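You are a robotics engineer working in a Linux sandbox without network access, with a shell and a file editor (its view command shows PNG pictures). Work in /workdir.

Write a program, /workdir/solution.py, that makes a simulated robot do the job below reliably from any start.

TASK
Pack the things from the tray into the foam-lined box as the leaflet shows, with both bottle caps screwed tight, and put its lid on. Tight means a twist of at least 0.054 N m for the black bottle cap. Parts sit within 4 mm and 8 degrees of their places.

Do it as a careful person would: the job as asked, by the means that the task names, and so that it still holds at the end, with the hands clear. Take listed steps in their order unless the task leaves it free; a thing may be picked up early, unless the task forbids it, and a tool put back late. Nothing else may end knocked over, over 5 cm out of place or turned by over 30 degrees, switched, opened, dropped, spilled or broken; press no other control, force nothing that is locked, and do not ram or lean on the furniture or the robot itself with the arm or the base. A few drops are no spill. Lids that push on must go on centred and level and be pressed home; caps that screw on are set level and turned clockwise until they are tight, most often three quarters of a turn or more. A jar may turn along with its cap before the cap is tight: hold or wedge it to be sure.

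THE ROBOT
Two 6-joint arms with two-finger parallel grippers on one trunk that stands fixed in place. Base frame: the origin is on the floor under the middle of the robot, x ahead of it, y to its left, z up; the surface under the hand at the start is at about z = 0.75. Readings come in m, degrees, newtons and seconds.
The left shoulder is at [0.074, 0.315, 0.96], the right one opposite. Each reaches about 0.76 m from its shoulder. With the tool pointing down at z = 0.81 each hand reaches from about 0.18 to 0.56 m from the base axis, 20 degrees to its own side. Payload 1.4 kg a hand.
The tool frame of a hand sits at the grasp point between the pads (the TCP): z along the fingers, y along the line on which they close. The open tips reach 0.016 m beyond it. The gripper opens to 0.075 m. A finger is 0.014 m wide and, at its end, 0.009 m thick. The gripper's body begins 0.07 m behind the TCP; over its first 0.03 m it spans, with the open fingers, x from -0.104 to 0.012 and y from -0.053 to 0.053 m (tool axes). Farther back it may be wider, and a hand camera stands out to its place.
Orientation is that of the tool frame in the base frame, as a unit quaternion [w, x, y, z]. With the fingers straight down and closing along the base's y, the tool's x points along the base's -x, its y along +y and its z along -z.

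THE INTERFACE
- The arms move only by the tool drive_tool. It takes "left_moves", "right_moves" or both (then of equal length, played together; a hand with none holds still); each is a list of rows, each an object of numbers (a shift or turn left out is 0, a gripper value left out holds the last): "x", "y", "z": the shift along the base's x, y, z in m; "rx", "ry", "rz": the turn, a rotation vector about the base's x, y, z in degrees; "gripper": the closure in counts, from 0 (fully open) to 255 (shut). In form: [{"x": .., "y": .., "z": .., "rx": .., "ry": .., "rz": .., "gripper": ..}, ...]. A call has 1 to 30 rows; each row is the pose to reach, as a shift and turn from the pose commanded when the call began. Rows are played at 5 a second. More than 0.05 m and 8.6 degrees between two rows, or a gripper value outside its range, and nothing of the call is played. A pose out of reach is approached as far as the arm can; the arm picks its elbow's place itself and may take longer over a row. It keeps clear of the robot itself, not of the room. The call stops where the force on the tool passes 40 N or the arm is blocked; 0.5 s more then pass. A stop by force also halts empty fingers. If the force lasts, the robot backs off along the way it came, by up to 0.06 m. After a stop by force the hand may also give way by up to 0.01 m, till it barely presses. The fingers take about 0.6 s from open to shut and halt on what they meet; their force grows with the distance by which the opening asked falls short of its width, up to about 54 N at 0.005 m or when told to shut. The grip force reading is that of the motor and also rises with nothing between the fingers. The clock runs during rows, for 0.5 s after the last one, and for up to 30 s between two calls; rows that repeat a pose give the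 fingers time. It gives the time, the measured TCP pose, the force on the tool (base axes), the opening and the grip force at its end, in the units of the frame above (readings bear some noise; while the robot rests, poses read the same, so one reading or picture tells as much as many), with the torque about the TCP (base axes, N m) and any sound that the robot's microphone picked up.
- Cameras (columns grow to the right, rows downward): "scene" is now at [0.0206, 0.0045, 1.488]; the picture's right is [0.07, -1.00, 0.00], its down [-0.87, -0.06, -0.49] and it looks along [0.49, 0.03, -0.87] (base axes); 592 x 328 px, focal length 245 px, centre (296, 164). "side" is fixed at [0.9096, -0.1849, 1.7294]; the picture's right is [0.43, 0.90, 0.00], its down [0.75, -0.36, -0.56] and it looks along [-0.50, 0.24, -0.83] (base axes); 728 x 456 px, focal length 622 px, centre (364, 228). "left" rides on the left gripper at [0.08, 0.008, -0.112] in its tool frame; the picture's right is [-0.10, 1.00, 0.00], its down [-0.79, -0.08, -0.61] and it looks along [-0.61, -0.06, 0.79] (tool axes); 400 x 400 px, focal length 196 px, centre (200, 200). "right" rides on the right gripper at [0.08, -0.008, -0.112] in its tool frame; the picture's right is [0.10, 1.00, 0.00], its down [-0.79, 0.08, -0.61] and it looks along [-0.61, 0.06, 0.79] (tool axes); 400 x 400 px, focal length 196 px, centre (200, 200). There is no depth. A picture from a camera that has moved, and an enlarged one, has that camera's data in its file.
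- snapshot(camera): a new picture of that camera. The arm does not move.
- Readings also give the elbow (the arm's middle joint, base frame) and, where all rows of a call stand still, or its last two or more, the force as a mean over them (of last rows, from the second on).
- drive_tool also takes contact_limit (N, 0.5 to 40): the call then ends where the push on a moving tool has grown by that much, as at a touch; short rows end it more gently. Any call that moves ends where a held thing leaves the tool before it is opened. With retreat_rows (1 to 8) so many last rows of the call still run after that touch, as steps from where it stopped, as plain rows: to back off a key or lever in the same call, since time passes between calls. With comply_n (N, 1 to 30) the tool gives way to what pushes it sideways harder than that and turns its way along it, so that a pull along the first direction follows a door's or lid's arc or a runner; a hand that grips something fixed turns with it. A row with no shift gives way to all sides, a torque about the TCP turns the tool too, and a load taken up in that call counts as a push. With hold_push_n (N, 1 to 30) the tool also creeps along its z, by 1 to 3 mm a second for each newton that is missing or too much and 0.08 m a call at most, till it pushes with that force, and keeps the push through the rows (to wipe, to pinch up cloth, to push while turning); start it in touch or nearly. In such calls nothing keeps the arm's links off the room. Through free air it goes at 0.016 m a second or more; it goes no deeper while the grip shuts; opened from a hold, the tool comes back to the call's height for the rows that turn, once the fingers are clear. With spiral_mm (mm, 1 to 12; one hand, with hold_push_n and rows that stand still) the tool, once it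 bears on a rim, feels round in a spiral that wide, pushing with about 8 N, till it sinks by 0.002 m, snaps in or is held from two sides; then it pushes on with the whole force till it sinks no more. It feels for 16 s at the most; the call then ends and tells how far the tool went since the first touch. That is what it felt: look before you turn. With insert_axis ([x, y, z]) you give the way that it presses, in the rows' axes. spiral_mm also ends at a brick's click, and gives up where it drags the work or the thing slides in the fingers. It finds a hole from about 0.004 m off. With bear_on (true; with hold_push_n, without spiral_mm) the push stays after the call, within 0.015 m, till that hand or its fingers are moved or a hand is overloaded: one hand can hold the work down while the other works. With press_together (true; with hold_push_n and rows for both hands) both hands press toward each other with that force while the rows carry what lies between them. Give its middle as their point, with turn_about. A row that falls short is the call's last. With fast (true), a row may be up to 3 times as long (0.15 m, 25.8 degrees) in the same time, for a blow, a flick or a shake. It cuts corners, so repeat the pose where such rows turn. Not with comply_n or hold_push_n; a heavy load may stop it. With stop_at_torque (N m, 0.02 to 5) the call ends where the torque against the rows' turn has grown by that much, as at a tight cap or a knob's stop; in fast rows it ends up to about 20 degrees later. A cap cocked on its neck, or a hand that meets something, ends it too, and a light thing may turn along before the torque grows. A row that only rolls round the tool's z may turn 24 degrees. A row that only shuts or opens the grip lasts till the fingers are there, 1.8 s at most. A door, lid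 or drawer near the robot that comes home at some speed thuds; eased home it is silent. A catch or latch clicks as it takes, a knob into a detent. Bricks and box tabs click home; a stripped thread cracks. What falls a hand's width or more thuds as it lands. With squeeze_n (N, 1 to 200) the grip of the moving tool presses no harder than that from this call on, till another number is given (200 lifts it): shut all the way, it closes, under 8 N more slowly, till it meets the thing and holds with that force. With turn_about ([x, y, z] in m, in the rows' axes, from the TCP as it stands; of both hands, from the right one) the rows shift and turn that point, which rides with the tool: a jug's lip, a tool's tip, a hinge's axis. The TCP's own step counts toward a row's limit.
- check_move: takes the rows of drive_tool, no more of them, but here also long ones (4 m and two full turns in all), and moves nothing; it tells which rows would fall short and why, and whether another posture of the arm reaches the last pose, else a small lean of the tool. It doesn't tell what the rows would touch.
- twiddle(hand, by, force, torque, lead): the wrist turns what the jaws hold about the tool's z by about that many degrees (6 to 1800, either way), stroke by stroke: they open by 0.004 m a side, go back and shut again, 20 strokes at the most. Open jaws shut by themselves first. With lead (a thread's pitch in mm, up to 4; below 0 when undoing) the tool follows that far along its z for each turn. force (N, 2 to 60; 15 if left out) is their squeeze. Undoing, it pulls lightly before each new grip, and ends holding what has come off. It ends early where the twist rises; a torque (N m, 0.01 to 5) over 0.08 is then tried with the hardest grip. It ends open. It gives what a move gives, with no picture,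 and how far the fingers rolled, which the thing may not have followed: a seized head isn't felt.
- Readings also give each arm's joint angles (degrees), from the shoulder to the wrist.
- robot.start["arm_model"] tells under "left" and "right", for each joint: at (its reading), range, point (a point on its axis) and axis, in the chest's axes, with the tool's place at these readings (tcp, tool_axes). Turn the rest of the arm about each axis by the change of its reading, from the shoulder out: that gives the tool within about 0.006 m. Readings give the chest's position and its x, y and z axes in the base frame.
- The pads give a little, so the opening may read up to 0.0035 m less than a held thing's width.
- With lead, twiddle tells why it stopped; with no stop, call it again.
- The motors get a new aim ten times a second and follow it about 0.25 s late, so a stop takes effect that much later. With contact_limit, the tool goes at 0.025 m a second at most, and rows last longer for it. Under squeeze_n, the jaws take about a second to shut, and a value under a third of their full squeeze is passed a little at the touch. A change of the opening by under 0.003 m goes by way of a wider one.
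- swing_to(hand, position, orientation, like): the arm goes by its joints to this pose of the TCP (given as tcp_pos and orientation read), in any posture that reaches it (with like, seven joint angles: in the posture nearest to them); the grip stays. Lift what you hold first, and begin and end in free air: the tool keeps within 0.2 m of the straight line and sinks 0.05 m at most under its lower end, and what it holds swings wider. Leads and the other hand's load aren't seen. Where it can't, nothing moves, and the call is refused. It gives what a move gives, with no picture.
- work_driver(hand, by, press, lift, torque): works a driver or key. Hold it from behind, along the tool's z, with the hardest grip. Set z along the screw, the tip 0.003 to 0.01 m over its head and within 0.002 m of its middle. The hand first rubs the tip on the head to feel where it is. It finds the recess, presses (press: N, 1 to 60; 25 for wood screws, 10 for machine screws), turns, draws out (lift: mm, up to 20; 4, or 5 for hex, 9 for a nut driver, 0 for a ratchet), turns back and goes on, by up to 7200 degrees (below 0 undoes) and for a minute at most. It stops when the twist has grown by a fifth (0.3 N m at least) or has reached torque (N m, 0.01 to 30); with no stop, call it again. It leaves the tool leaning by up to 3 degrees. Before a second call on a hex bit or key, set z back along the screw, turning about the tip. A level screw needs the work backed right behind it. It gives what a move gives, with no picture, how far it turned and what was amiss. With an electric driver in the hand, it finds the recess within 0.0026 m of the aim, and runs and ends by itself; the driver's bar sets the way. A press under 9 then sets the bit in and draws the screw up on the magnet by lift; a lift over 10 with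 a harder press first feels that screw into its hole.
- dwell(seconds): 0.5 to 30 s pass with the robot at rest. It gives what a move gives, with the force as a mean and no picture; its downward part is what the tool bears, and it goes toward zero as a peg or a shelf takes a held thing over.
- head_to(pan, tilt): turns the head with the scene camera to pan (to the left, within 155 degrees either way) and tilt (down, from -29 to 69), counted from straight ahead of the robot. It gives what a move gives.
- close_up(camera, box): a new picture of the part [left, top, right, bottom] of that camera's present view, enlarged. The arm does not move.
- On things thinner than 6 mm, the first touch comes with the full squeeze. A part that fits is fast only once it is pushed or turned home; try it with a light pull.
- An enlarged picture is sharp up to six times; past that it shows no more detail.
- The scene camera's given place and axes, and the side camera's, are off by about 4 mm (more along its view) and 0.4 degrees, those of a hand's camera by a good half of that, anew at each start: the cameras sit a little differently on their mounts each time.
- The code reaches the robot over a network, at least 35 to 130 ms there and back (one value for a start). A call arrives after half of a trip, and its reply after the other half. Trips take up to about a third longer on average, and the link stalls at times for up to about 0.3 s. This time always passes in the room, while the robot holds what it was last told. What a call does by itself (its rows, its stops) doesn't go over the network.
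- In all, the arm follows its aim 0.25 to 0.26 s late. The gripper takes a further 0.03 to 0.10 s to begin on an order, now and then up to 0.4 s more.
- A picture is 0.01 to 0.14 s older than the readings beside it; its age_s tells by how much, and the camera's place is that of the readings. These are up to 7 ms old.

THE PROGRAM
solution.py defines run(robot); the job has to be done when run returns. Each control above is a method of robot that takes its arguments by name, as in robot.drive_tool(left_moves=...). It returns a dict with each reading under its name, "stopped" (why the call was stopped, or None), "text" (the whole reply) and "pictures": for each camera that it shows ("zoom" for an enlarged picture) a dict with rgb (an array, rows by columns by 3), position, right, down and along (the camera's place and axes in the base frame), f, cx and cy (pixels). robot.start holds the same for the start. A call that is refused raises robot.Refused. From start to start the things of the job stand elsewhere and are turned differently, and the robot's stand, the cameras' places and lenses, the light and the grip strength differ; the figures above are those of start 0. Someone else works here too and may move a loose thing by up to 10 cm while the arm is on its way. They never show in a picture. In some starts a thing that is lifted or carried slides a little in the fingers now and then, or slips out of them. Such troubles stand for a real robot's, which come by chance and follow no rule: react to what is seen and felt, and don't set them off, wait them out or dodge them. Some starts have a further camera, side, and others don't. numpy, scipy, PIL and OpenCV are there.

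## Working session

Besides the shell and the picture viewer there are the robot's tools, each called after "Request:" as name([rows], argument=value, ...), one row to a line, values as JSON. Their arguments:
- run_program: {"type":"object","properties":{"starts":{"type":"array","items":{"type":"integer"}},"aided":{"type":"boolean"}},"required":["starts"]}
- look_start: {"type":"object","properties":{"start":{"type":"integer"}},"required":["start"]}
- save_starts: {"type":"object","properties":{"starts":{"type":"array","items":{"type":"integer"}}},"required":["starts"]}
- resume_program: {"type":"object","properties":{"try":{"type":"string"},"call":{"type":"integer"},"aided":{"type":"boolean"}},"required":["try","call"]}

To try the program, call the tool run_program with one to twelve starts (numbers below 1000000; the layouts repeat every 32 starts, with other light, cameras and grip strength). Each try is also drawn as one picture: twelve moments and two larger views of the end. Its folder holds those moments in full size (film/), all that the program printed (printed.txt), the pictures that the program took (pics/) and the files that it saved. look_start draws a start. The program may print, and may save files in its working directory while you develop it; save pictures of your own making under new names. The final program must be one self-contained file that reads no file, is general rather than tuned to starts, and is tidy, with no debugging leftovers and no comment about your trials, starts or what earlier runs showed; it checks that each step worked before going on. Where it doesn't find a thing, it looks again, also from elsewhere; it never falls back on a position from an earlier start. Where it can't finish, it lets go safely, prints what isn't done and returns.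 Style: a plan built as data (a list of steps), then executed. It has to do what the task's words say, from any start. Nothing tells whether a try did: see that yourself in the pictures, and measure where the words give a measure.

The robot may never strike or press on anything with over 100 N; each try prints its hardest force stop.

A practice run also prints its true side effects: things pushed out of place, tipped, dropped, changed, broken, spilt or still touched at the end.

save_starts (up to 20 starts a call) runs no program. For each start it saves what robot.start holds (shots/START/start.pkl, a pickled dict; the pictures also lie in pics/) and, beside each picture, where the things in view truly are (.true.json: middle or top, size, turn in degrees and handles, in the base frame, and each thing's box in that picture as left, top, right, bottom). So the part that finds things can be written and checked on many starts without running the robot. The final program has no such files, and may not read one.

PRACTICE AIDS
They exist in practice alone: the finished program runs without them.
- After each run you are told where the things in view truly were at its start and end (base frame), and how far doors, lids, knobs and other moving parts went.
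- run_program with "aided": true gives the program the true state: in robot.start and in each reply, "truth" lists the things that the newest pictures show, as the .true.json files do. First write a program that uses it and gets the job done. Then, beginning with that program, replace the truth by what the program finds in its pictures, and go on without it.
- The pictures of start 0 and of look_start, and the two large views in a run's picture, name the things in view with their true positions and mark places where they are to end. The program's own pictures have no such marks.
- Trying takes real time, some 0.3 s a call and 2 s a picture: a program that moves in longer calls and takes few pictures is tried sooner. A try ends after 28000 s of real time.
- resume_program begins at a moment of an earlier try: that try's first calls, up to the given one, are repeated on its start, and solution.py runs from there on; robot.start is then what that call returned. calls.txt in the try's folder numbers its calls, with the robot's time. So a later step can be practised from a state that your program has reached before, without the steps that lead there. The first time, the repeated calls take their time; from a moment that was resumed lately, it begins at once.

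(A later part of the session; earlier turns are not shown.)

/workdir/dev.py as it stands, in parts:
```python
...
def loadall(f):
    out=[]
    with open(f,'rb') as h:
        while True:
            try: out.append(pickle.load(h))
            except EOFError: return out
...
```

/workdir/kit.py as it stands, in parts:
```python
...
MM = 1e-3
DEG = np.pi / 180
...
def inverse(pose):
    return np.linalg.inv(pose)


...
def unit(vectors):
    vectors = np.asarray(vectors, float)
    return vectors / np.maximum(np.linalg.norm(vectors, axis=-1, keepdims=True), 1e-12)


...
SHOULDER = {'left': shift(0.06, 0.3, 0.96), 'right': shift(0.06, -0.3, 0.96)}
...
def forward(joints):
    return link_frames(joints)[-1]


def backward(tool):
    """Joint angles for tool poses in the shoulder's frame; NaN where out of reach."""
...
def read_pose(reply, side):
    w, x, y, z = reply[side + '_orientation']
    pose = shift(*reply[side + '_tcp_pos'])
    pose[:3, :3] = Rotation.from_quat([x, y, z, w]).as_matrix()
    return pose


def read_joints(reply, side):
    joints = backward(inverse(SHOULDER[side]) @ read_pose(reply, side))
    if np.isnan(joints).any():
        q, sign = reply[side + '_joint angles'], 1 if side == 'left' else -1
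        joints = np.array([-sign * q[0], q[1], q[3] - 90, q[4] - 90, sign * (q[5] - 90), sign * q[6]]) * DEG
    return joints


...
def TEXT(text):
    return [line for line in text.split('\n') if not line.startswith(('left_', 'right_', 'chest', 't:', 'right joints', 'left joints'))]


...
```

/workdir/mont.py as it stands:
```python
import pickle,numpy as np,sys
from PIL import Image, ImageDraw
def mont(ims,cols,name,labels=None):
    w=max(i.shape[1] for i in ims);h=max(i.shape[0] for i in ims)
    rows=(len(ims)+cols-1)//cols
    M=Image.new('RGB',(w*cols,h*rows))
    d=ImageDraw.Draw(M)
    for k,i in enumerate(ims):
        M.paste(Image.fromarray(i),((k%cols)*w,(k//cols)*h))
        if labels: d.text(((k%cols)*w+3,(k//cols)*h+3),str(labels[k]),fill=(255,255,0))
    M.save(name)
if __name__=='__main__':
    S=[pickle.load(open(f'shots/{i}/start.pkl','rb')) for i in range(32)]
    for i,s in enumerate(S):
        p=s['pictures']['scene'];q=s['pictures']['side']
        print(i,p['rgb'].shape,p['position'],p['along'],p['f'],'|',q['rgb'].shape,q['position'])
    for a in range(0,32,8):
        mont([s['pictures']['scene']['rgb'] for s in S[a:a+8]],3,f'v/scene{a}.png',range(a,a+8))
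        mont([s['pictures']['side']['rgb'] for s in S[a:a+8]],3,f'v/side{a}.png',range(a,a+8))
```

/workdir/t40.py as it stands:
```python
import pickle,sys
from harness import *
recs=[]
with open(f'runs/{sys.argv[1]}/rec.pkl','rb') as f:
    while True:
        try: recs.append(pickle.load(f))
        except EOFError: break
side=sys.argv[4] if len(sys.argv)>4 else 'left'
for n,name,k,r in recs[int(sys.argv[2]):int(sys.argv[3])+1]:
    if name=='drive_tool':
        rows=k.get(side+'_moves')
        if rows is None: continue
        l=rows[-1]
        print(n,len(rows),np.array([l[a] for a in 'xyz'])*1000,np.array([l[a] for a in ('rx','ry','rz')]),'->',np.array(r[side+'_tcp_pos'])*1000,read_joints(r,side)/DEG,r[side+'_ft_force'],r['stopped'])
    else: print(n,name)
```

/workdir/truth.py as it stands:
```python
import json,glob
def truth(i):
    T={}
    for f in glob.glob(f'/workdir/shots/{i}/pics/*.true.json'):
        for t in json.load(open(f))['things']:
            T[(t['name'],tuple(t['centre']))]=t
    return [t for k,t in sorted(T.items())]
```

```bash
cd /workdir; python t40.py 025_start100 789 808 | cut -c1-200;  python t40.py 025_start100 872 892 | cut -c1-200; python t40.py 025_start100 500 514 | cut -c1-200
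```

```text
789 23 [246.305 208.536 -27.619] [-43.769 -15.29   22.718] -> [714.2 187.8 899.4] [ -1.898  67.33  -54.668 -61.056 -42.987 -45.412] [2.9, 0.4, 1.6] None
790 1 [-4.526 -3.137 -8.873] [-0.536  1.925 -0.078] -> [707.6 186.5 879.1] [ -1.986  68.26  -53.262 -60.829 -43.143 -45.063] [-1.1, -0.5, 0.3] None
791 1 [ 3.016 -2.251 11.363] [-0.027 -1.392 -0.25 ] -> [709.8 184.2 884. ] [ -2.142  69.408 -56.462 -59.038 -43.319 -45.07 ] [-0.5, 0.1, -0.6] None
792 1 [0.687 0.368 2.894] [ 0.214 -0.749  0.135] -> [709.4 183.7 886. ] [ -2.215  67.991 -53.801 -60.937 -43.183 -45.019] [4.3, 1.1, 0.6] None
793 close_up
794 snapshot
795 4 [  5.918   4.544 -65.882] [ 0.003  0.187 -1.341] -> [714.7 186.4 825.2] [ -1.772  75.285 -54.909 -65.713 -44.343 -46.802] [-1.4, 0.3, 0.1] None
796 1 [ 2.394 -0.029  3.856] [-0.326 -0.636 -0.068] -> [717.8 186.3 828. ] [ -1.732  75.392 -55.172 -66.569 -44.544 -46.864] [-4.0, -0.2, 1.4] None
797 1 [-2.134  0.022 -1.762] [-0.148  0.907  0.161] -> [717.1 186.6 826.7] [ -1.723  75.937 -56.297 -65.439 -44.454 -46.732] [3.9, -0.3, -0.7] None
798 close_up
799 5 [  0.971  -0.461 -29.671] [ 0.586  2.176 -0.131] -> [710.1 185.9 781.6] [ -1.785  86.668 -70.325 -57.208 -44.511 -46.592] [2.3, 0.5, 0.3] None
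800 1 [ 1.263 -0.696  4.262] [-0.016 -0.51  -0.057] -> [727.7 184.6 826. ] [ -1.847  81.754 -67.101 -61.954 -44.558 -46.813] [-0.7, -1.0, 0.8] None
801 1 [ -7.739  -0.446 -20.983] [ 0.18   2.827 -0.07 ] -> [713.6 183.6 788.7] [ -1.985  86.915 -71.916 -57.003 -44.468 -46.576] [-1.7, -0.2, 2.2] None
802 1 [3.584 1.094 9.362] [ 0.06  -1.36   0.045] -> [712.2 185.7 779.5] [ -1.821  87.406 -71.117 -57.664 -44.472 -47.064] [1.7, 0.6, -0.3] None
803 1 [ 3.029  0.947 10.503] [-0.144 -0.906  0.281] -> [718.7 185.6 800.5] [ -1.834  87.007 -74.123 -56.247 -44.389 -47.193] [2.7, -1.0, -0.6] None
804 1 [-0.756  0.897 -1.403] [-0.195  0.302  0.293] -> [721.  186.9 808.5] [ -1.695  81.889 -64.648 -62.282 -44.4   -46.624] [-3.1, -0.3, 1.0] None
805 1 [ -3.385  -1.36  -10.515] [ 0.283  1.167 -0.412] -> [710.2 186.3 782.3] [ -1.796  86.157 -69.487 -57.537 -44.326 -46.769] [-2.1, -0.1, 0.4] None
806 1 [ 5.661 -2.025 13.846] [-0.059 -2.155 -0.329] -> [717.4 185.  798.7] [ -1.9    85.379 -70.512 -58.019 -44.322 -47.071] [0.1, -0.8, 0.0] None
807 close_up
808 4 [-0.587  0.615 26.153] [-0.71  -2.009  0.223] -> [724.5 185.5 844.5] [ -1.797  74.009 -54.641 -68.503 -44.452 -46.685] [-6.0, 0.4, 0.2] None
872 2 [-0.288 -0.658 -5.783] [-0.661 -0.57   0.183] -> [ 468.1 -173.5  833.7] [-45.078  65.107 -45.178 -56.342 -25.246 -39.9  ] [1.7, -0.7, -1.9] None
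873 1 [-0.66  -0.245 -0.024] [-0.028 -0.188 -0.283] -> [ 467.9 -173.6  833.7] [-45.1    65.074 -45.112 -56.383 -25.233 -39.88 ] [0.1, -1.1, -2.7] None
874 1 [-0.548 -0.278 -0.001] [-0.029 -0.197 -0.317] -> [ 466.9 -173.2  830.7] [-45.101  64.714 -43.662 -57.536 -25.427 -40.145] [1.2, -0.8, -2.4] None
875 1 [-0.055 -0.257  1.036] [0.225 0.105 0.058] -> [ 466.5 -172.8  831.1] [-45.179  64.996 -44.533 -56.531 -25.133 -40.174] [-1.4, 0.4, -2.7] None
876 1 [ 0.294 -1.952  3.647] [-0.562 -0.191 -0.094] -> [ 468.6 -175.4  837.2] [-45.196  64.806 -45.132 -56.654 -25.191 -40.189] [5.1, -5.1, -2.7] None
877 1 [-2.644  1.304 -4.66 ] [ 0.322  0.669 -0.035] -> [ 466.6 -175.   834.1] [-45.249  64.776 -44.487 -56.956 -25.368 -40.062] [2.6, -2.1, -3.0] None
878 4 [ -0.728   1.086 -17.077] [0.409 0.422 0.184] -> [ 466.5 -174.   823.8] [-45.153  65.363 -43.377 -58.387 -25.514 -40.084] [0.1, -0.4, -2.2] None
879 2 [ 1.748 -0.695 21.495] [-0.297 -0.5    0.193] -> [ 466.  -174.   828.5] [-45.227  65.49  -44.898 -56.599 -25.371 -40.151] [0.1, 0.6, -3.8] None
880 close_up
881 2 [ 0.06  1.66 -3.38] [-0.133  0.609 -0.135] -> [ 466.6 -173.4  831.5] [-45.07   65.348 -45.257 -56.11  -25.665 -40.12 ] [-0.8, 0.3, -2.6] None
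882 1 [2.434 1.436 0.569] [-0.246 -0.201  0.262] -> [ 467.6 -172.5  832.2] [-44.882  65.324 -45.325 -56.08  -25.836 -39.712] [4.5, -5.0, -3.1] None
883 1 [-0.23  -0.722  0.659] [ 0.099 -0.695 -0.504] -> [ 467.  -172.7  831.7] [-44.953  65.141 -44.841 -56.37  -25.878 -40.327] [1.2, -0.8, -3.3] None
884 1 [-0.906 -0.952  0.789] [0.004 0.083 0.306] -> [ 466.  -174.   832.9] [-45.124  64.773 -44.266 -56.924 -25.743 -40.03 ] [4.2, -3.3, -1.5] None
885 3 [ -1.251   0.622 -17.616] [0.473 0.424 0.   ] -> [ 466.7 -173.8  826.1] [-45.054  64.947 -42.939 -58.643 -25.801 -40.115] [0.0, 0.7, -2.5] None
886 2 [ 0.118 -0.5   15.856] [-0.03  -0.022 -0.022] -> [ 466.3 -172.7  830.5] [-45.006  65.29  -44.949 -56.232 -25.821 -40.164] [-0.5, 0.3, -2.2] None
887 close_up
888 2 [-0.397 -1.123  0.915] [-0.101 -0.052  0.095] -> [ 465.2 -173.1  831.1] [-45.085  65.105 -44.714 -56.281 -25.89  -40.146] [0.8, 0.2, -2.2] None
889 1 [ 0.863 -0.676  2.067] [-0.093 -0.262  0.136] -> [ 466.5 -173.7  833.5] [-45.212  64.944 -44.89  -56.31  -25.198 -39.989] [1.2, -1.7, -2.1] None
890 1 [-0.839  0.115 -3.106] [-0.071  0.532 -0.184] -> [ 466.1 -173.8  833.3] [-45.144  65.032 -44.991 -56.242 -25.559 -39.863] [-0.2, -0.7, -2.9] None
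891 4 [  0.314   0.768 -14.277] [ 0.051 -0.036 -0.057] -> [ 468.2 -173.1  825.1] [-44.974  65.01  -42.819 -58.954 -25.523 -39.911] [-4.0, 4.4, -1.9] None
892 2 [ 0.328 -0.432 15.869] [-0.021 -0.118 -0.115] -> [ 466.3 -173.4  829.9] [-45.1    65.143 -44.433 -56.894 -25.585 -39.902] [0.1, -0.3, -3.6] None
500 2 [ 2.092 -0.131 -8.034] [-0.137 -0.144 -0.375] -> [358.  -68.4 840.2] [-43.72   32.538  11.278 -74.947 -30.114 -37.448] [0.2, -0.7, -0.1] None
501 1 [-1.519 -1.477 -0.41 ] [-0.014 -0.082 -0.434] -> [357.2 -69.  839.4] [-43.843  32.679  11.203 -74.865 -30.154 -37.703] [1.5, -1.1, -0.1] None
502 1 [-1.888 -1.065 -0.071] [ 0.     0.054 -0.22 ] -> [355.3 -70.  839.3] [-43.991  32.617  11.432 -75.111 -30.44  -37.622] [-0.1, -0.6, 0.8] None
503 1 [ 1.151 -0.116  1.093] [ 0.25  -0.259  0.203] -> [355.6 -69.9 839. ] [-44.029  32.669  11.348 -74.978 -30.298 -38.003] [-0.7, 1.5, -0.9] None
504 3 [ -0.483   0.728 -11.082] [0.106 0.378 0.532] -> [359.1 -72.6 836.5] [-43.961  33.149  11.712 -77.04  -30.238 -37.562] [-2.3, 0.9, 2.5] None
505 2 [ 1.855 -1.545 17.879] [-0.411 -0.425  0.022] -> [356.5 -69.5 839.9] [-43.925  32.578  11.293 -74.998 -30.128 -37.24 ] [0.6, -0.7, -0.2] None
506 close_up
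507 2 [ 0.677  1.385 -3.184] [-5.268  0.421  0.209] -> [357.4 -69.7 840. ] [-42.574  31.433  15.894 -82.409 -33.891 -36.424] [0.1, -0.7, 0.0] None
508 3 [ -1.307   0.837 -14.207] [ 0.261  0.554 -0.013] -> [358.  -71.1 835.7] [-42.579  31.944  16.666 -84.523 -33.998 -35.839] [-0.4, 0.5, 2.3] None
509 2 [ 2.207 -1.652 17.799] [-0.413 -0.797 -0.331] -> [355.9 -68.4 837.9] [-42.442  31.678  15.883 -81.997 -34.355 -36.614] [-0.6, 0.5, -0.1] None
510 close_up
511 2 [ 0.1    0.605 -2.708] [-0.096  0.308  0.472] -> [357.7 -70.2 839. ] [-42.462  31.699  15.879 -82.765 -34.256 -36.199] [0.9, -0.8, -0.6] None
512 1 [-1.912  2.22  -1.104] [ 0.441  0.31  -0.013] -> [356.5 -68.7 838.9] [-42.388  31.419  16.367 -82.924 -34.316 -35.914] [0.6, -0.5, -0.3] None
513 1 [ 1.963 -2.029  2.363] [-0.154 -0.714 -0.445] -> [356.9 -68.6 839.4] [-42.368  31.534  15.84  -82.076 -34.362 -36.508] [-0.5, 1.4, -0.3] None
514 3 [ -2.45    0.805 -15.726] [0.351 0.503 0.184] -> [358.8 -71.8 835.3] [-42.505  32.206  16.411 -84.494 -34.331 -36.429] [-0.2, 0.3, 1.2] None
```

```bash
cd /workdir; cat > t42.py <<'E'
from dev import *
def lags(run):
    rec=loadall(f'runs/{run}/rec.pkl');aim={s:inverse(SHOULDER[s])@read_pose(rec[0][3],s) for s in SHOULDER};out=[]
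    for n,name,k,r in rec[1:]:
        if 't' not in r: continue
        for s in SHOULDER:
            if s+'_moves' in k:
                base=aim[s];P=[]
                for w in k[s+'_moves']:
                    p=base.copy();p[:3,:3]=Rotation.from_rotvec([w['rx'],w['ry'],w['rz']],degrees=True).as_matrix()@p[:3,:3];p[:3,3]+=[w['x'],w['y'],w['z']];P.append(p)
                aim[s]=P[-1]
                if r['stopped']: aim[s]=inverse(SHOULDER[s])@read_pose(r,s)
                out.append(dict(n=n,s=s,t=r['t'],path=backward(np.array([base]+P)),aim=aim[s],q=read_joints(r,s),F=np.array(r[s+'_ft_force']),T=np.array(r[s+'_ft_torque']),stopped=r['stopped'],raw=r[s+'_joint angles'],op=r[s+'_opening'],text=TEXT(r['text'])))
    return out
if __name__=='__main__':
    L=lags(sys.argv[1])
    for a in sys.argv[2:]:
        n0,n1=map(int,a.split('-'))
        for d in L:
            if n0<=d['n']<=n1: print(d['n'],'%.1f'%d['t'],'aim',(d['path'][-1]/DEG).round(1),'daim',((d['path'][-1]-d['path'][0])/DEG).round(1)[:5],'lag',((d['path'][-1]-d['q'])/DEG).round(1)[:5],((forward(d['q'])-d['aim'])[:3,3]/MM).round(0),d['text'] or '')
E
python t42.py 025_start100 789-808 876-893
```

```text
789 1232.0 aim [ -2.   67.7 -53.  -61.9 -43.  -44.6] daim [ 38.3  11.2   1.3 -46.4 -36.8] lag [-0.1  0.4  1.7 -0.8 -0. ] [ 4.  1. 13.] 
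790 1232.8 aim [ -2.1  68.3 -52.9 -61.2 -43.4 -43.9] daim [-0.2  0.6  0.1  0.7 -0.3] lag [-0.2  0.   0.4 -0.3 -0.2] [1. 3. 2.] 
791 1233.7 aim [ -2.3  67.9 -54.  -61.  -43.4 -44. ] daim [-0.2 -0.4 -1.   0.1 -0. ] lag [-0.2 -1.5  2.5 -2.  -0.1] [ 1.  3. -5.] 
792 1234.5 aim [ -2.4  66.9 -52.5 -62.3 -43.1 -44.1] daim [-0.  -0.9  1.5 -1.2  0.3] lag [-0.1 -1.   1.3 -1.3  0.1] [-0.  2. -5.] 
795 1236.5 aim [ -1.7  74.8 -53.4 -67.6 -44.6 -46. ] daim [ 0.7  7.8 -1.  -5.4 -1.5] lag [ 0.1 -0.5  1.5 -1.9 -0.2] [-1. -0. -0.] 
796 1237.5 aim [ -1.6  74.9 -54.1 -67.9 -44.9 -45.8] daim [ 0.1  0.2 -0.7 -0.2 -0.3] lag [ 0.1 -0.5  1.  -1.3 -0.3] [-0. -0. -1.] 
797 1238.4 aim [ -1.6  75.  -54.2 -67.2 -44.9 -45.5] daim [ 0.   0.  -0.1  0.7 -0. ] lag [ 0.1 -1.   2.1 -1.7 -0.4] [ 1.  0. -1.] 
799 1240.2 aim [ -1.7  82.8 -64.8 -61.9 -44.5 -46. ] daim [ -0.1   7.9 -10.6   5.3   0.4] lag [ 0.  -3.8  5.5 -4.7 -0. ] [ -7.  -0. -16.] 
800 1241.1 aim [ -1.8  82.4 -64.6 -62.1 -44.5 -46. ] daim [-0.1 -0.4  0.2 -0.3  0. ] lag [ 0.   0.6  2.5 -0.2  0. ] [ 9. -1. 24.] 
801 1242.1 aim [ -1.9  85.2 -67.  -59.7 -44.5 -46.1] daim [-0.1  2.8 -2.4  2.5  0.1] lag [ 0.1 -1.7  5.  -2.7  0. ] [ 3. -1.  7.] 
802 1242.9 aim [ -1.8  83.7 -65.4 -61.  -44.4 -46.2] daim [ 0.1 -1.5  1.6 -1.3  0. ] lag [ 0.  -3.7  5.7 -3.3  0.1] [ -2.  -0. -11.] 
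803 1243.8 aim [ -1.7  82.5 -64.8 -61.5 -44.4 -45.9] daim [ 0.1 -1.2  0.6 -0.5  0. ] lag [ 0.1 -4.5  9.3 -5.3  0. ] [ 2. -1. -1.] 
804 1244.8 aim [ -1.6  81.9 -63.4 -62.3 -44.4 -45.5] daim [ 0.1 -0.5  1.4 -0.8 -0. ] lag [ 0.1  0.   1.2 -0.1  0. ] [ 5. -1.  9.] 
805 1245.7 aim [ -1.7  84.  -65.9 -60.3 -44.4 -46. ] daim [-0.1  2.  -2.5  2.  -0. ] lag [ 0.  -2.2  3.6 -2.8 -0. ] [-3. -0. -7.] 
806 1246.6 aim [ -1.9  82.9 -65.8 -61.4 -44.5 -46.3] daim [-0.1 -1.1  0.1 -1.  -0.1] lag [ 0.  -2.5  4.7 -3.4 -0.2] [-1.  1. -4.] 
808 1248.2 aim [ -1.7  75.5 -55.4 -67.  -44.9 -45.5] daim [ 0.2 -7.4 10.5 -5.6 -0.4] lag [ 0.1  1.5 -0.7  1.5 -0.4] [ 6.  1. 15.] 
876 1352.2 aim [-45.2  62.8 -44.4 -59.7 -26.1 -39.7] daim [-0.  -0.2 -0.2 -0.3 -0.2] lag [-0.  -2.   0.7 -3.  -0.9] [ -6.  10. -24.] 
877 1353.1 aim [-45.3  62.7 -43.6 -59.9 -26.3 -39.5] daim [-0.  -0.   0.8 -0.2 -0.2] lag [-0.  -2.1  0.9 -2.9 -0.9] [ -5.   9. -23.] 
878 1354.5 aim [-45.3  63.7 -41.8 -62.1 -26.2 -39.3] daim [ 0.   0.9  1.8 -2.2  0.1] lag [-0.1 -1.7  1.6 -3.7 -0.6] [ -4.   9. -16.] 
879 1355.6 aim [-45.3  62.6 -44.4 -59.  -25.9 -39.3] daim [ 0.  -1.1 -2.6  3.1  0.2] lag [-0.  -2.9  0.5 -2.4 -0.6] [ -7.  10. -33.] 
881 1357.0 aim [-45.   62.8 -44.  -59.2 -26.6 -39.2] daim [ 0.3  0.2  0.4 -0.2 -0.7] lag [ 0.1 -2.6  1.2 -3.1 -0.9] [ -6.   9. -26.] 
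882 1357.8 aim [-44.7  62.5 -43.5 -59.8 -26.6 -39.2] daim [ 0.3 -0.2  0.5 -0.6 -0. ] lag [ 0.2 -2.8  1.8 -3.8 -0.8] [ -7.   8. -26.] 
883 1358.6 aim [-44.9  62.4 -43.3 -60.  -26.4 -39.9] daim [-0.1 -0.2  0.2 -0.2  0.2] lag [ 0.1 -2.8  1.6 -3.6 -0.6] [ -8.   9. -27.] 
884 1359.5 aim [-45.   62.2 -43.2 -60.1 -26.2 -39.5] daim [-0.2 -0.1  0.  -0.1  0.3] lag [ 0.1 -2.5  1.  -3.1 -0.4] [ -8.   9. -27.] 
885 1360.7 aim [-45.1  63.3 -41.6 -62.1 -26.1 -39.5] daim [-0.1  1.1  1.6 -2.1  0.1] lag [-0.  -1.6  1.3 -3.5 -0.3] [ -6.   8. -16.] 
886 1361.8 aim [-45.1  62.8 -44.1 -59.1 -26.1 -39.5] daim [-0.  -0.6 -2.5  3.  -0. ] lag [-0.1 -2.5  0.8 -2.9 -0.3] [ -6.  10. -28.] 
888 1363.2 aim [-45.2  62.7 -44.2 -59.2 -26.  -39.3] daim [-0.1 -0.  -0.1 -0.1  0.1] lag [-0.1 -2.4  0.5 -2.9 -0.1] [ -7.  10. -28.] 
889 1364.0 aim [-45.3  62.7 -44.5 -59.1 -25.8 -39.2] daim [-0.  -0.  -0.3  0.1  0.2] lag [-0.1 -2.2  0.4 -2.8 -0.6] [ -7.  11. -28.] 
890 1364.8 aim [-45.2  63.  -44.5 -59.2 -26.3 -39.1] daim [ 0.1  0.3 -0.  -0.  -0.5] lag [-0.  -2.   0.5 -2.9 -0.7] [ -6.  10. -25.] 
891 1366.5 aim [-45.1  63.6 -42.3 -61.8 -26.3 -39.3] daim [ 0.1  0.5  2.2 -2.6 -0. ] lag [-0.1 -1.4  0.5 -2.9 -0.8] [ -4.  10. -19.] 
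892 1367.6 aim [-45.1  63.  -44.9 -58.7 -26.3 -39.4] daim [-0.  -0.5 -2.6  3.1 -0. ] lag [-0.  -2.1 -0.5 -1.8 -0.8] [ -7.  10. -30.] 
```

```bash
cd /workdir; cat > t43.py <<'E'
from t42 import *
rows=[]
for run in sorted(os.listdir('runs')):
    if run[:3] not in('025','015','016','013','014') or not os.path.exists(f'runs/{run}/rec.pkl'): continue
    L=lags(run)
    for a,b in zip(L,L[1:]):
        if a['s']==b['s'] and len(b['path'])==2 and not a['stopped'] and abs(b['path'][1]-b['path'][0]).max()>1e-5 and np.isfinite(b['path']).all():
            step=np.linalg.norm(b['aim'][:3,3]-a['aim'][:3,3])
            if step<0.012:
                d=(forward(b['q'])-b['aim'])[:3,3]-(forward(a['q'])-a['aim'])[:3,3];r=unit(np.r_[b['aim'][:2,3],0])
                rows.append([b['path'][-1][2]/DEG,d@r/MM,np.cross(r,d)[2]/MM,d[2]/MM,b['path'][-1][1]/DEG,np.hypot(*b['aim'][:2,3])])
R=np.array(rows)
for lo,hi in zip([-80,-64,-60,-56,-52,-48,-44,-40,-30,-20,0,20],[-64,-60,-56,-52,-48,-44,-40,-30,-20,0,20,90]):
    m=(R[:,0]>=lo)&(R[:,0]<hi)
    if m.any(): print(lo,hi,m.sum(),'rms',np.sqrt((R[m,1:4]**2).mean(0)).round(1),'max',abs(R[m,1:4]).max(0).round(0),'r',R[m,5].mean().round(2))
E
python t43.py; grep -n "cost" runs/025_start96/log.txt | cut -c1-120 | head -22
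```

```text
-80 -64 7 rms [ 7.2  1.6 18.3] max [16.  3. 40.] r 0.61
-64 -60 15 rms [4.  1.1 5. ] max [11.  2.  9.] r 0.55
-60 -56 27 rms [1.4 1.  4.2] max [3. 2. 8.] r 0.57
-56 -52 54 rms [1.2 0.8 4.7] max [ 3.  2. 17.] r 0.56
-52 -48 51 rms [1.3 1.  3.8] max [4. 3. 9.] r 0.52
-48 -44 76 rms [1.  0.8 2.9] max [ 4.  2. 10.] r 0.55
-44 -40 58 rms [0.9 0.7 2.7] max [2. 2. 7.] r 0.56
-40 -30 97 rms [1.1 0.8 2.7] max [3. 3. 9.] r 0.52
-30 -20 90 rms [1.  0.8 2.2] max [2. 2. 6.] r 0.48
-20 0 174 rms [1.3 0.8 2.2] max [4. 3. 6.] r 0.44
0 20 327 rms [1.1 0.7 1.6] max [4. 3. 7.] r 0.36
20 90 305 rms [1.2 0.8 1.7] max [6. 6. 7.] r 0.32
49:[87 206s 70c] teal bottle teal bottle left final cost 2.3 slant 0 tilt -0 [ 0.  0. 46.] [1. 0. 0.]
66:[111 232s 72c] brown bottle brown bottle left final cost 3.1 slant 1 tilt -0 [ 0.  0. 51.] [0. 1. 0.]
85:[137 264s 78c] cap teal cap left final cost 3.6 slant 0 tilt 0 [ 0.   0.  26.6] [-0.866 -0.5    0.   ]
117:[214 393s 84c] battery None left rest cost 4.0 slant 0 tilt 0 [ 0.  0. 56.] [ 0. -1.  0.]
130:[247 433s 87c] cap brown cap left final cost 2.4 slant 0 tilt 0 [ 0.   0.  23.6] [0.5   0.866 0.   ]
166:[332 560s 94c] soap soap left askew cost 6.1 slant 18 tilt -10 [-2.908  1.373 52.586] [ 0.     0.985 -0.174]
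193:[370 606s 100c] battery left battery left final cost 3.3 slant 0 tilt 0 [ 0.  0. 65.] [ 0. -1.  0.]
204:[405 670s 109c] battery left battery left final cost 3.3 slant 0 tilt 0 [ 0.  0. 65.] [ 0. -1.  0.]
221:[430 705s 112c] battery right battery left final cost 5.8 slant 15 tilt -0 [46.865  0.    70.557] [ 0. -1.  0.]
299:[591 888s 123c] charger charger left final cost 2.6 slant 0 tilt 0 [ 0.  0. 39.] [ 0. -1.  0.]
316:[615 914s 125c] adaptor adaptor left final cost 2.8 slant 0 tilt 0 [ 0.  0. 45.] [ 0. -1.  0.]
327:[651 977s 133c] adaptor adaptor left final cost 3.2 slant 15 tilt -0 [ 3.365  0.    44.557] [ 0. -1.  0.]
344:[674 1008s 135c] heater heater left final cost 2.6 slant 31 tilt 0 [-6.5    0.    50.258] [0. 1. 0.]
363:[706 1047s 137c] red reel red reel left final cost 3.2 slant 30 tilt 0 [-9.5    0.    47.794] [0. 1. 0.]
380:[737 1082s 140c] white reel white reel left final cost 3.0 slant 30 tilt -0 [ 6.5    0.    51.258] [ 0. -1.  0.]
399:[762 1111s 142c] green tube green tube left final cost 2.5 slant 0 tilt -0 [ 0.  0. 53.] [0. 1. 0.]
416:[790 1149s 144c] white tube white tube left final cost 3.4 slant 15 tilt -0 [-10.236   0.     58.557] [0. 1. 0.]
435:[815 1180s 148c] thread thread left rest cost 6.8 slant 0 tilt -0 [ 0.  0. 36.] [ 0. -1.  0.]
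448:[840 1209s 149c] thread thread right final cost 4.0 slant 0 tilt 0 [ 0.  0. 40.] [0. 1. 0.]
465:[866 1244s 152c] plasters plasters left final cost 3.6 slant 0 tilt 0 [ 0.  0. 49.] [ 0. -1.  0.]
502:[915 1299s 155c] cotton buds cotton buds left final cost 2.6 slant 0 tilt 0 [ 0.  0. 71.] [0. 1. 0.]
539:[957 1363s 158c] lid lid right final cost 2.4 slant 15 tilt 0 [ 3.623  0.    50.523] [ 0. -1.  0.]
```

```bash
cd /workdir; ls; wc -l src/*; cat src/55_move.py
```

```text
__pycache__
aided.py
build.py
colours.pkl
dev.py
e1.py
e2.py
fitted.pkl
harness.py
k0.py
kit.py
lib.py
mont.py
o1.txt
o2.txt
pics
pnp.pkl
rep.py
rr.py
runs
sets.pkl
sf.py
shots
solution.py
src
src_v1
start0
sub.py
t1.py
t10.py
t11.py
t12.py
t13.py
t14.py
t15.py
t16.py
t17.py
t18.py
t19.py
t2.py
t20.py
t21.py
t22.py
t23.py
t24.py
t25.py
t26.py
t27.py
t3.py
t30.py
t31.py
t32.py
t33.py
t34.py
t35.py
t4.py
t40.py
t41.py
t42.py
t43.py
t5.py
t6.py
t7.py
t8.py
t9.py
truth.py
v
v008.pkl
vis0.py
   161 src/10_geo.py
    99 src/20_shape.py
   102 src/30_cat.py
   228 src/40_see.py
    38 src/45_room.py
    83 src/50_arm.py
   199 src/55_move.py
   195 src/60_plan.py
   145 src/62_find.py
   317 src/70_job.py
   294 src/75_work.py
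   178 src/80_run.py
    20 src/99_dev.py
  2059 total
def attitude(shoulder, x, y, z, lean, sideways, roll):
    """Tool poses at these points, leaning away from the shoulder and to the side, and rolled."""
    bearing = np.arctan2(y - shoulder[1, 3], x - shoulder[0, 3])
    return shift(x, y, z) @ turn(Z, bearing) @ turn(Y, -lean) @ turn(X, sideways) @ turn(Z, roll) @ POINT_DOWN


def subdivide(waypoints, pace=1.0):
    """Joint angles along straight legs between the waypoints, in steps that one row can take."""
    path = []
    for a, b in zip(waypoints, waypoints[1:]):
        steps = np.diff(forward(np.linspace(a, b, 21)), axis=0)
        shifts = np.linalg.norm(steps[:, :3, 3], axis=1).max() / 0.042
        turns = np.linalg.norm(steps[:, :3, :3], axis=(1, 2)).max() / np.sqrt(2) / (7.4 * DEG)
        path += list(np.linspace(a, b, int(20 * max(shifts, turns) / pace) + 2)[1:])


class Arm:
    """Moves one arm to true poses and takes pictures with its camera."""

    def __init__(self, robot, side):
        self.robot, self.side = robot, side
        self.lens = robot.start['pictures'][side]
        self.model = ArmModel(side, inverse(read_pose(robot.start, side)) @ camera_pose(self.lens))
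        self.aim = self.joints = read_joints(robot.start, side)
        self.heading = np.zeros(6)
        self.rest = np.array([55 if side == 'left' else -55, 4, 14, -33, 0, 0]) * DEG
        self.part = self.held = None    # what the hand carries, and its pose in the tool's frame
        self.taken = []                 # the poses in that frame at which it may have been taken
        self.mishaps = []               # tool poses at which something went wrong
        self.read(robot.start)

    def read(self, reply):
        motors, self.reading = read_joints(reply, self.side), read_pose(reply, self.side)
        self.joints = np.clip(self.joints, motors - PLAY, motors + PLAY)
        self.opening = reply[self.side + '_opening']
        self.force = np.array(reply[self.side + '_ft_force'])
        self.torque = np.array(reply[self.side + '_ft_torque'])
        self.text = reply['text']

    @property
    def tool(self):
        return self.model.tool(self.joints)

    @property
    def empty(self):
        """Whether the shut fingers have nothing between them."""
        return self.opening < 0.008

    def hand(self):
        return hand_solids(round(self.opening / MM))

    def send(self, rows, opening=None, **options):
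        """Plays rows of shifts and turns; gives the reason if the arm was stopped."""
        rows = [dict(zip(('x', 'y', 'z', 'rx', 'ry', 'rz'), map(float, row))) for row in rows]
        if opening is not None:
            rows[0]['gripper'] = float(np.clip(255 * (1 - opening / WIDEST), 0, 255))
        reply = self.robot.drive_tool(**{self.side + '_moves': rows}, **options)
        self.read(reply)
        return reply['stopped'] or ('out of reach' if 'out of reach' in reply['text'] else None)

    def drive(self, path, opening=None, gain=0.7, **options):
        """Takes the joints through the rows of a path; gives the reason if the arm was stopped.

        Each aim is set ahead by the joints' friction and play. By the gain, what is still missed goes into later aims.
        """
        if np.isnan(path).any():
            raise Trouble(f'the {self.side} arm cannot reach that far')
        for first in range(0, len(path), 26):
            part, headings = np.array(path[first:first + 26]), [self.heading]
            for step in np.diff([self.joints, *part], axis=0):
                headings.append(np.clip(headings[-1] + step / (0.12 * DEG), -1, 1))
            aims = part + (FRICTION + PLAY) * headings[1:]
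            before, poses = forward(self.aim), forward(subdivide([self.aim, *aims], 1.13))
            turns = to_step(poses @ inverse(before))[:, :3] / DEG
            stopped = self.send(np.c_[poses[:, :3, 3] - before[:3, 3], turns], opening, **options)
            if stopped:
                self.aim, self.heading = self.joints, np.zeros(6)
                return stopped
            self.aim, self.heading = aims[-1] + gain * (self.joints - part[-1]), headings[-1]
        return None

    def settle(self, tool, tolerance):
        """Corrects the arm until the tool is at a pose, asking less the longer it takes; tells whether it got there."""
        for slack in (1, 1, 1, 1.2, 1.4, 1.7, 2, 2.5, 3):
            distance, angle = gap(self.tool, tool)
            if distance + 0.05 * angle < slack * tolerance:
                return True
            self.drive(subdivide([self.joints, self.model.joints(tool)]), gain=0.6)
        return gap(self.tool, tool)[0] < 4 * tolerance

    def grip(self, opening, squeeze=200):
        self.send([np.zeros(6)], opening, squeeze_n=squeeze)

    def column(self, tool, height, step=0.02, **options):
        """Goes straight up or down to some height above a tool pose, and at once onto that line."""
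        now = self.tool[2, 3] - tool[2, 3]
        heights = np.linspace(now, height, int(abs(height - now) / step) + 2)[1:]
        path = self.model.joints(self.above(tool, np.r_[heights, height]))
        return self.drive(subdivide([self.joints, *path]), **options)

    def rise(self):
        """Goes straight up from where the hand has worked, slowly at first."""
        tool = self.tool
        self.column(tool, 0.025, 0.01)
        self.column(tool, LIFT)
        self.settle(self.above(tool, LIFT), 0.004)

    def room(self, tools, obstacles, enough=0.03):
        """The clearance of the hand and its load at each of the tool poses."""
        room = clearance(self.hand(), tools, obstacles, enough)
        return np.minimum(room, clearance(self.part.shape.solids, tools @ self.held, obstacles, enough)) if self.part else room

    def above(self, tools, height):
        """The tool poses raised by some height; where that is out of reach, leaning out just enough."""
        tools = shift(z=height) @ tools
        bearing = np.arctan2(*(tools[..., :2, 3] - self.model.shoulder[:2, 3]).T[::-1])
        pivot = shift(*tools[..., :3, 3].T) @ turn(Z, bearing)
        result = tools
        for lean in np.arange(1, 250 * np.max(height), 1.5) * DEG:
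            short = (self.model.leeway(result, slice(1, 4)) < 3 * DEG) & (lean < 250 * DEG * np.asarray(height))
            if not short.any():
                break
            result = np.where(short[..., None, None], pivot @ turn(Y, -lean) @ inverse(pivot) @ tools, result)
        return result

    def raised(self, joints, level):
        """Joint angles that lift the tool to some level, if it is lower and that can be reached."""
        tool = self.model.tool(joints)
        tool = self.above(tool, max(level - tool[2, 3], 0))
        return self.model.joints(tool) if self.model.leeway(tool) > 0 else joints

    def travel(self, goal, obstacles, opening=None, margin=0.02):
        """Goes to a tool pose, or to given joint angles, by a way that is clear."""
        start, end = self.joints, goal if goal.ndim == 1 else self.model.joints(goal)
        if np.isnan(end).any():
            raise Trouble('a pose is out of reach')
        ends = self.model.tool(np.array([start, end]))
        tucked = [np.r_[joints[0], self.rest[1:5], joints[5]] for joints in (start, end)]
        ways = [[]]
        for height in (0.89, 0.92, 0.96):
            up, over = self.raised(start, height), self.raised(end, height)
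            ways += [[up], [over], [up, over]]
        ways += [[up, tucked[0], over], [up, tucked[1], over], [up, *tucked, over]]
        rooms = self.room(ends, obstacles)
        for slope, way in itertools.product((0.15, 0), ways):
            tools = self.model.tool(subdivide([start, *way, end], 0.4))
            needed = 0.8 * rooms - 1 * MM + slope * np.linalg.norm(tools[:, None, :3, 3] - ends[:, :3, 3], axis=2)
            if (self.room(tools, obstacles, margin) >= np.minimum(needed.min(1), margin)).all():
                stopped = self.drive(subdivide([start, *way, end, end]), opening)
                if stopped and gap(self.tool, ends[1])[0] > 0.01:
                    raise Trouble(f'the {self.side} arm was stopped: {stopped}')
                return
        raise Trouble(f'the {self.side} arm has no clear way')

    def look(self, points=None, border=0.01):
        """A picture from the hand's camera, taken at rest; with points, enlarged to show them and a border."""
        for attempt in range(3):
            if attempt:
                self.send([np.zeros(6)])
            pose = self.tool @ self.model.camera_in_tool()
            if points is None:
                picture = self.robot.snapshot(camera=self.side)['pictures'][self.side]
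            else:
                picture = self.robot.close_up(camera=self.side, box=self.frame(pose, points, border))['pictures']['zoom']
            if gap(self.reading, camera_pose(picture) @ inverse(self.model.mount))[0] < 2.2 * MM:
                break
        return View(picture, pose, [(self.tool, self.hand()[:10])])

    def frame(self, camera, points, border):
        whole = View(self.lens, camera)
        width = whole.rgb.shape[1]
        pixels = whole.project(points).clip(0, width)
        distance = np.linalg.norm(np.mean(points, 0) - camera[:3, 3])
        size = int(np.clip(np.ptp(pixels, axis=0).max() + 2 * border * whole.focal / distance, width / 5, width))
        left, top = np.clip((pixels.min(0) + pixels.max(0) - size) / 2, 0, width - size).astype(int).tolist()
        return [left, top, left + size, top + size]

    def vantage(self, points, angles, heights, obstacles, margin, leeway, weights=1.0):
        """A tool pose with the given lean, sideways lean and roll from which the points show best."""
        middle = points.mean(0)
        offsets = np.arange(-0.33, 0.331, 0.03)
        x, y, z = (axis.ravel() for axis in np.meshgrid(middle[0] + offsets, middle[1] + offsets, heights))
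        tools = attitude(self.model.shoulder, x, y, z, *(np.array(angles) * DEG))
        wrists = apply(tools, (-0.044, 0, -0.1663))[:, 0]
        ahead = np.linalg.norm(wrists[:, :2] - self.model.shoulder[:2, 3], axis=1) > 0.2
        tools = tools[(self.model.leeway(tools) > leeway) & ahead & (np.minimum(x, wrists[:, 0]) > 0.18)]
        cameras = tools @ self.model.camera_in_tool()
        local = apply(inverse(cameras), points)
        u, v = abs(local[..., 0] / local[..., 2]), local[..., 1] / local[..., 2]
        free = np.min([0.95 - u, v + 0.95, 0.35 - v, u - v - 0.2, local[..., 2]], 0)
        distance = np.linalg.norm(local, axis=2)
        steepness = (cameras[:, None, 2, 3] - points[:, 2]) / distance
        score = (np.clip(free / 0.15, 0, 1) * steepness ** 2 / np.sqrt(distance) * weights).sum(1)
        best = np.argsort(-score)[:200]
        clear = best[(score[best] > 0) & (self.room(tools[best], obstacles, margin) >= margin)]
        return tools[clear[0]] if len(clear) else None
```

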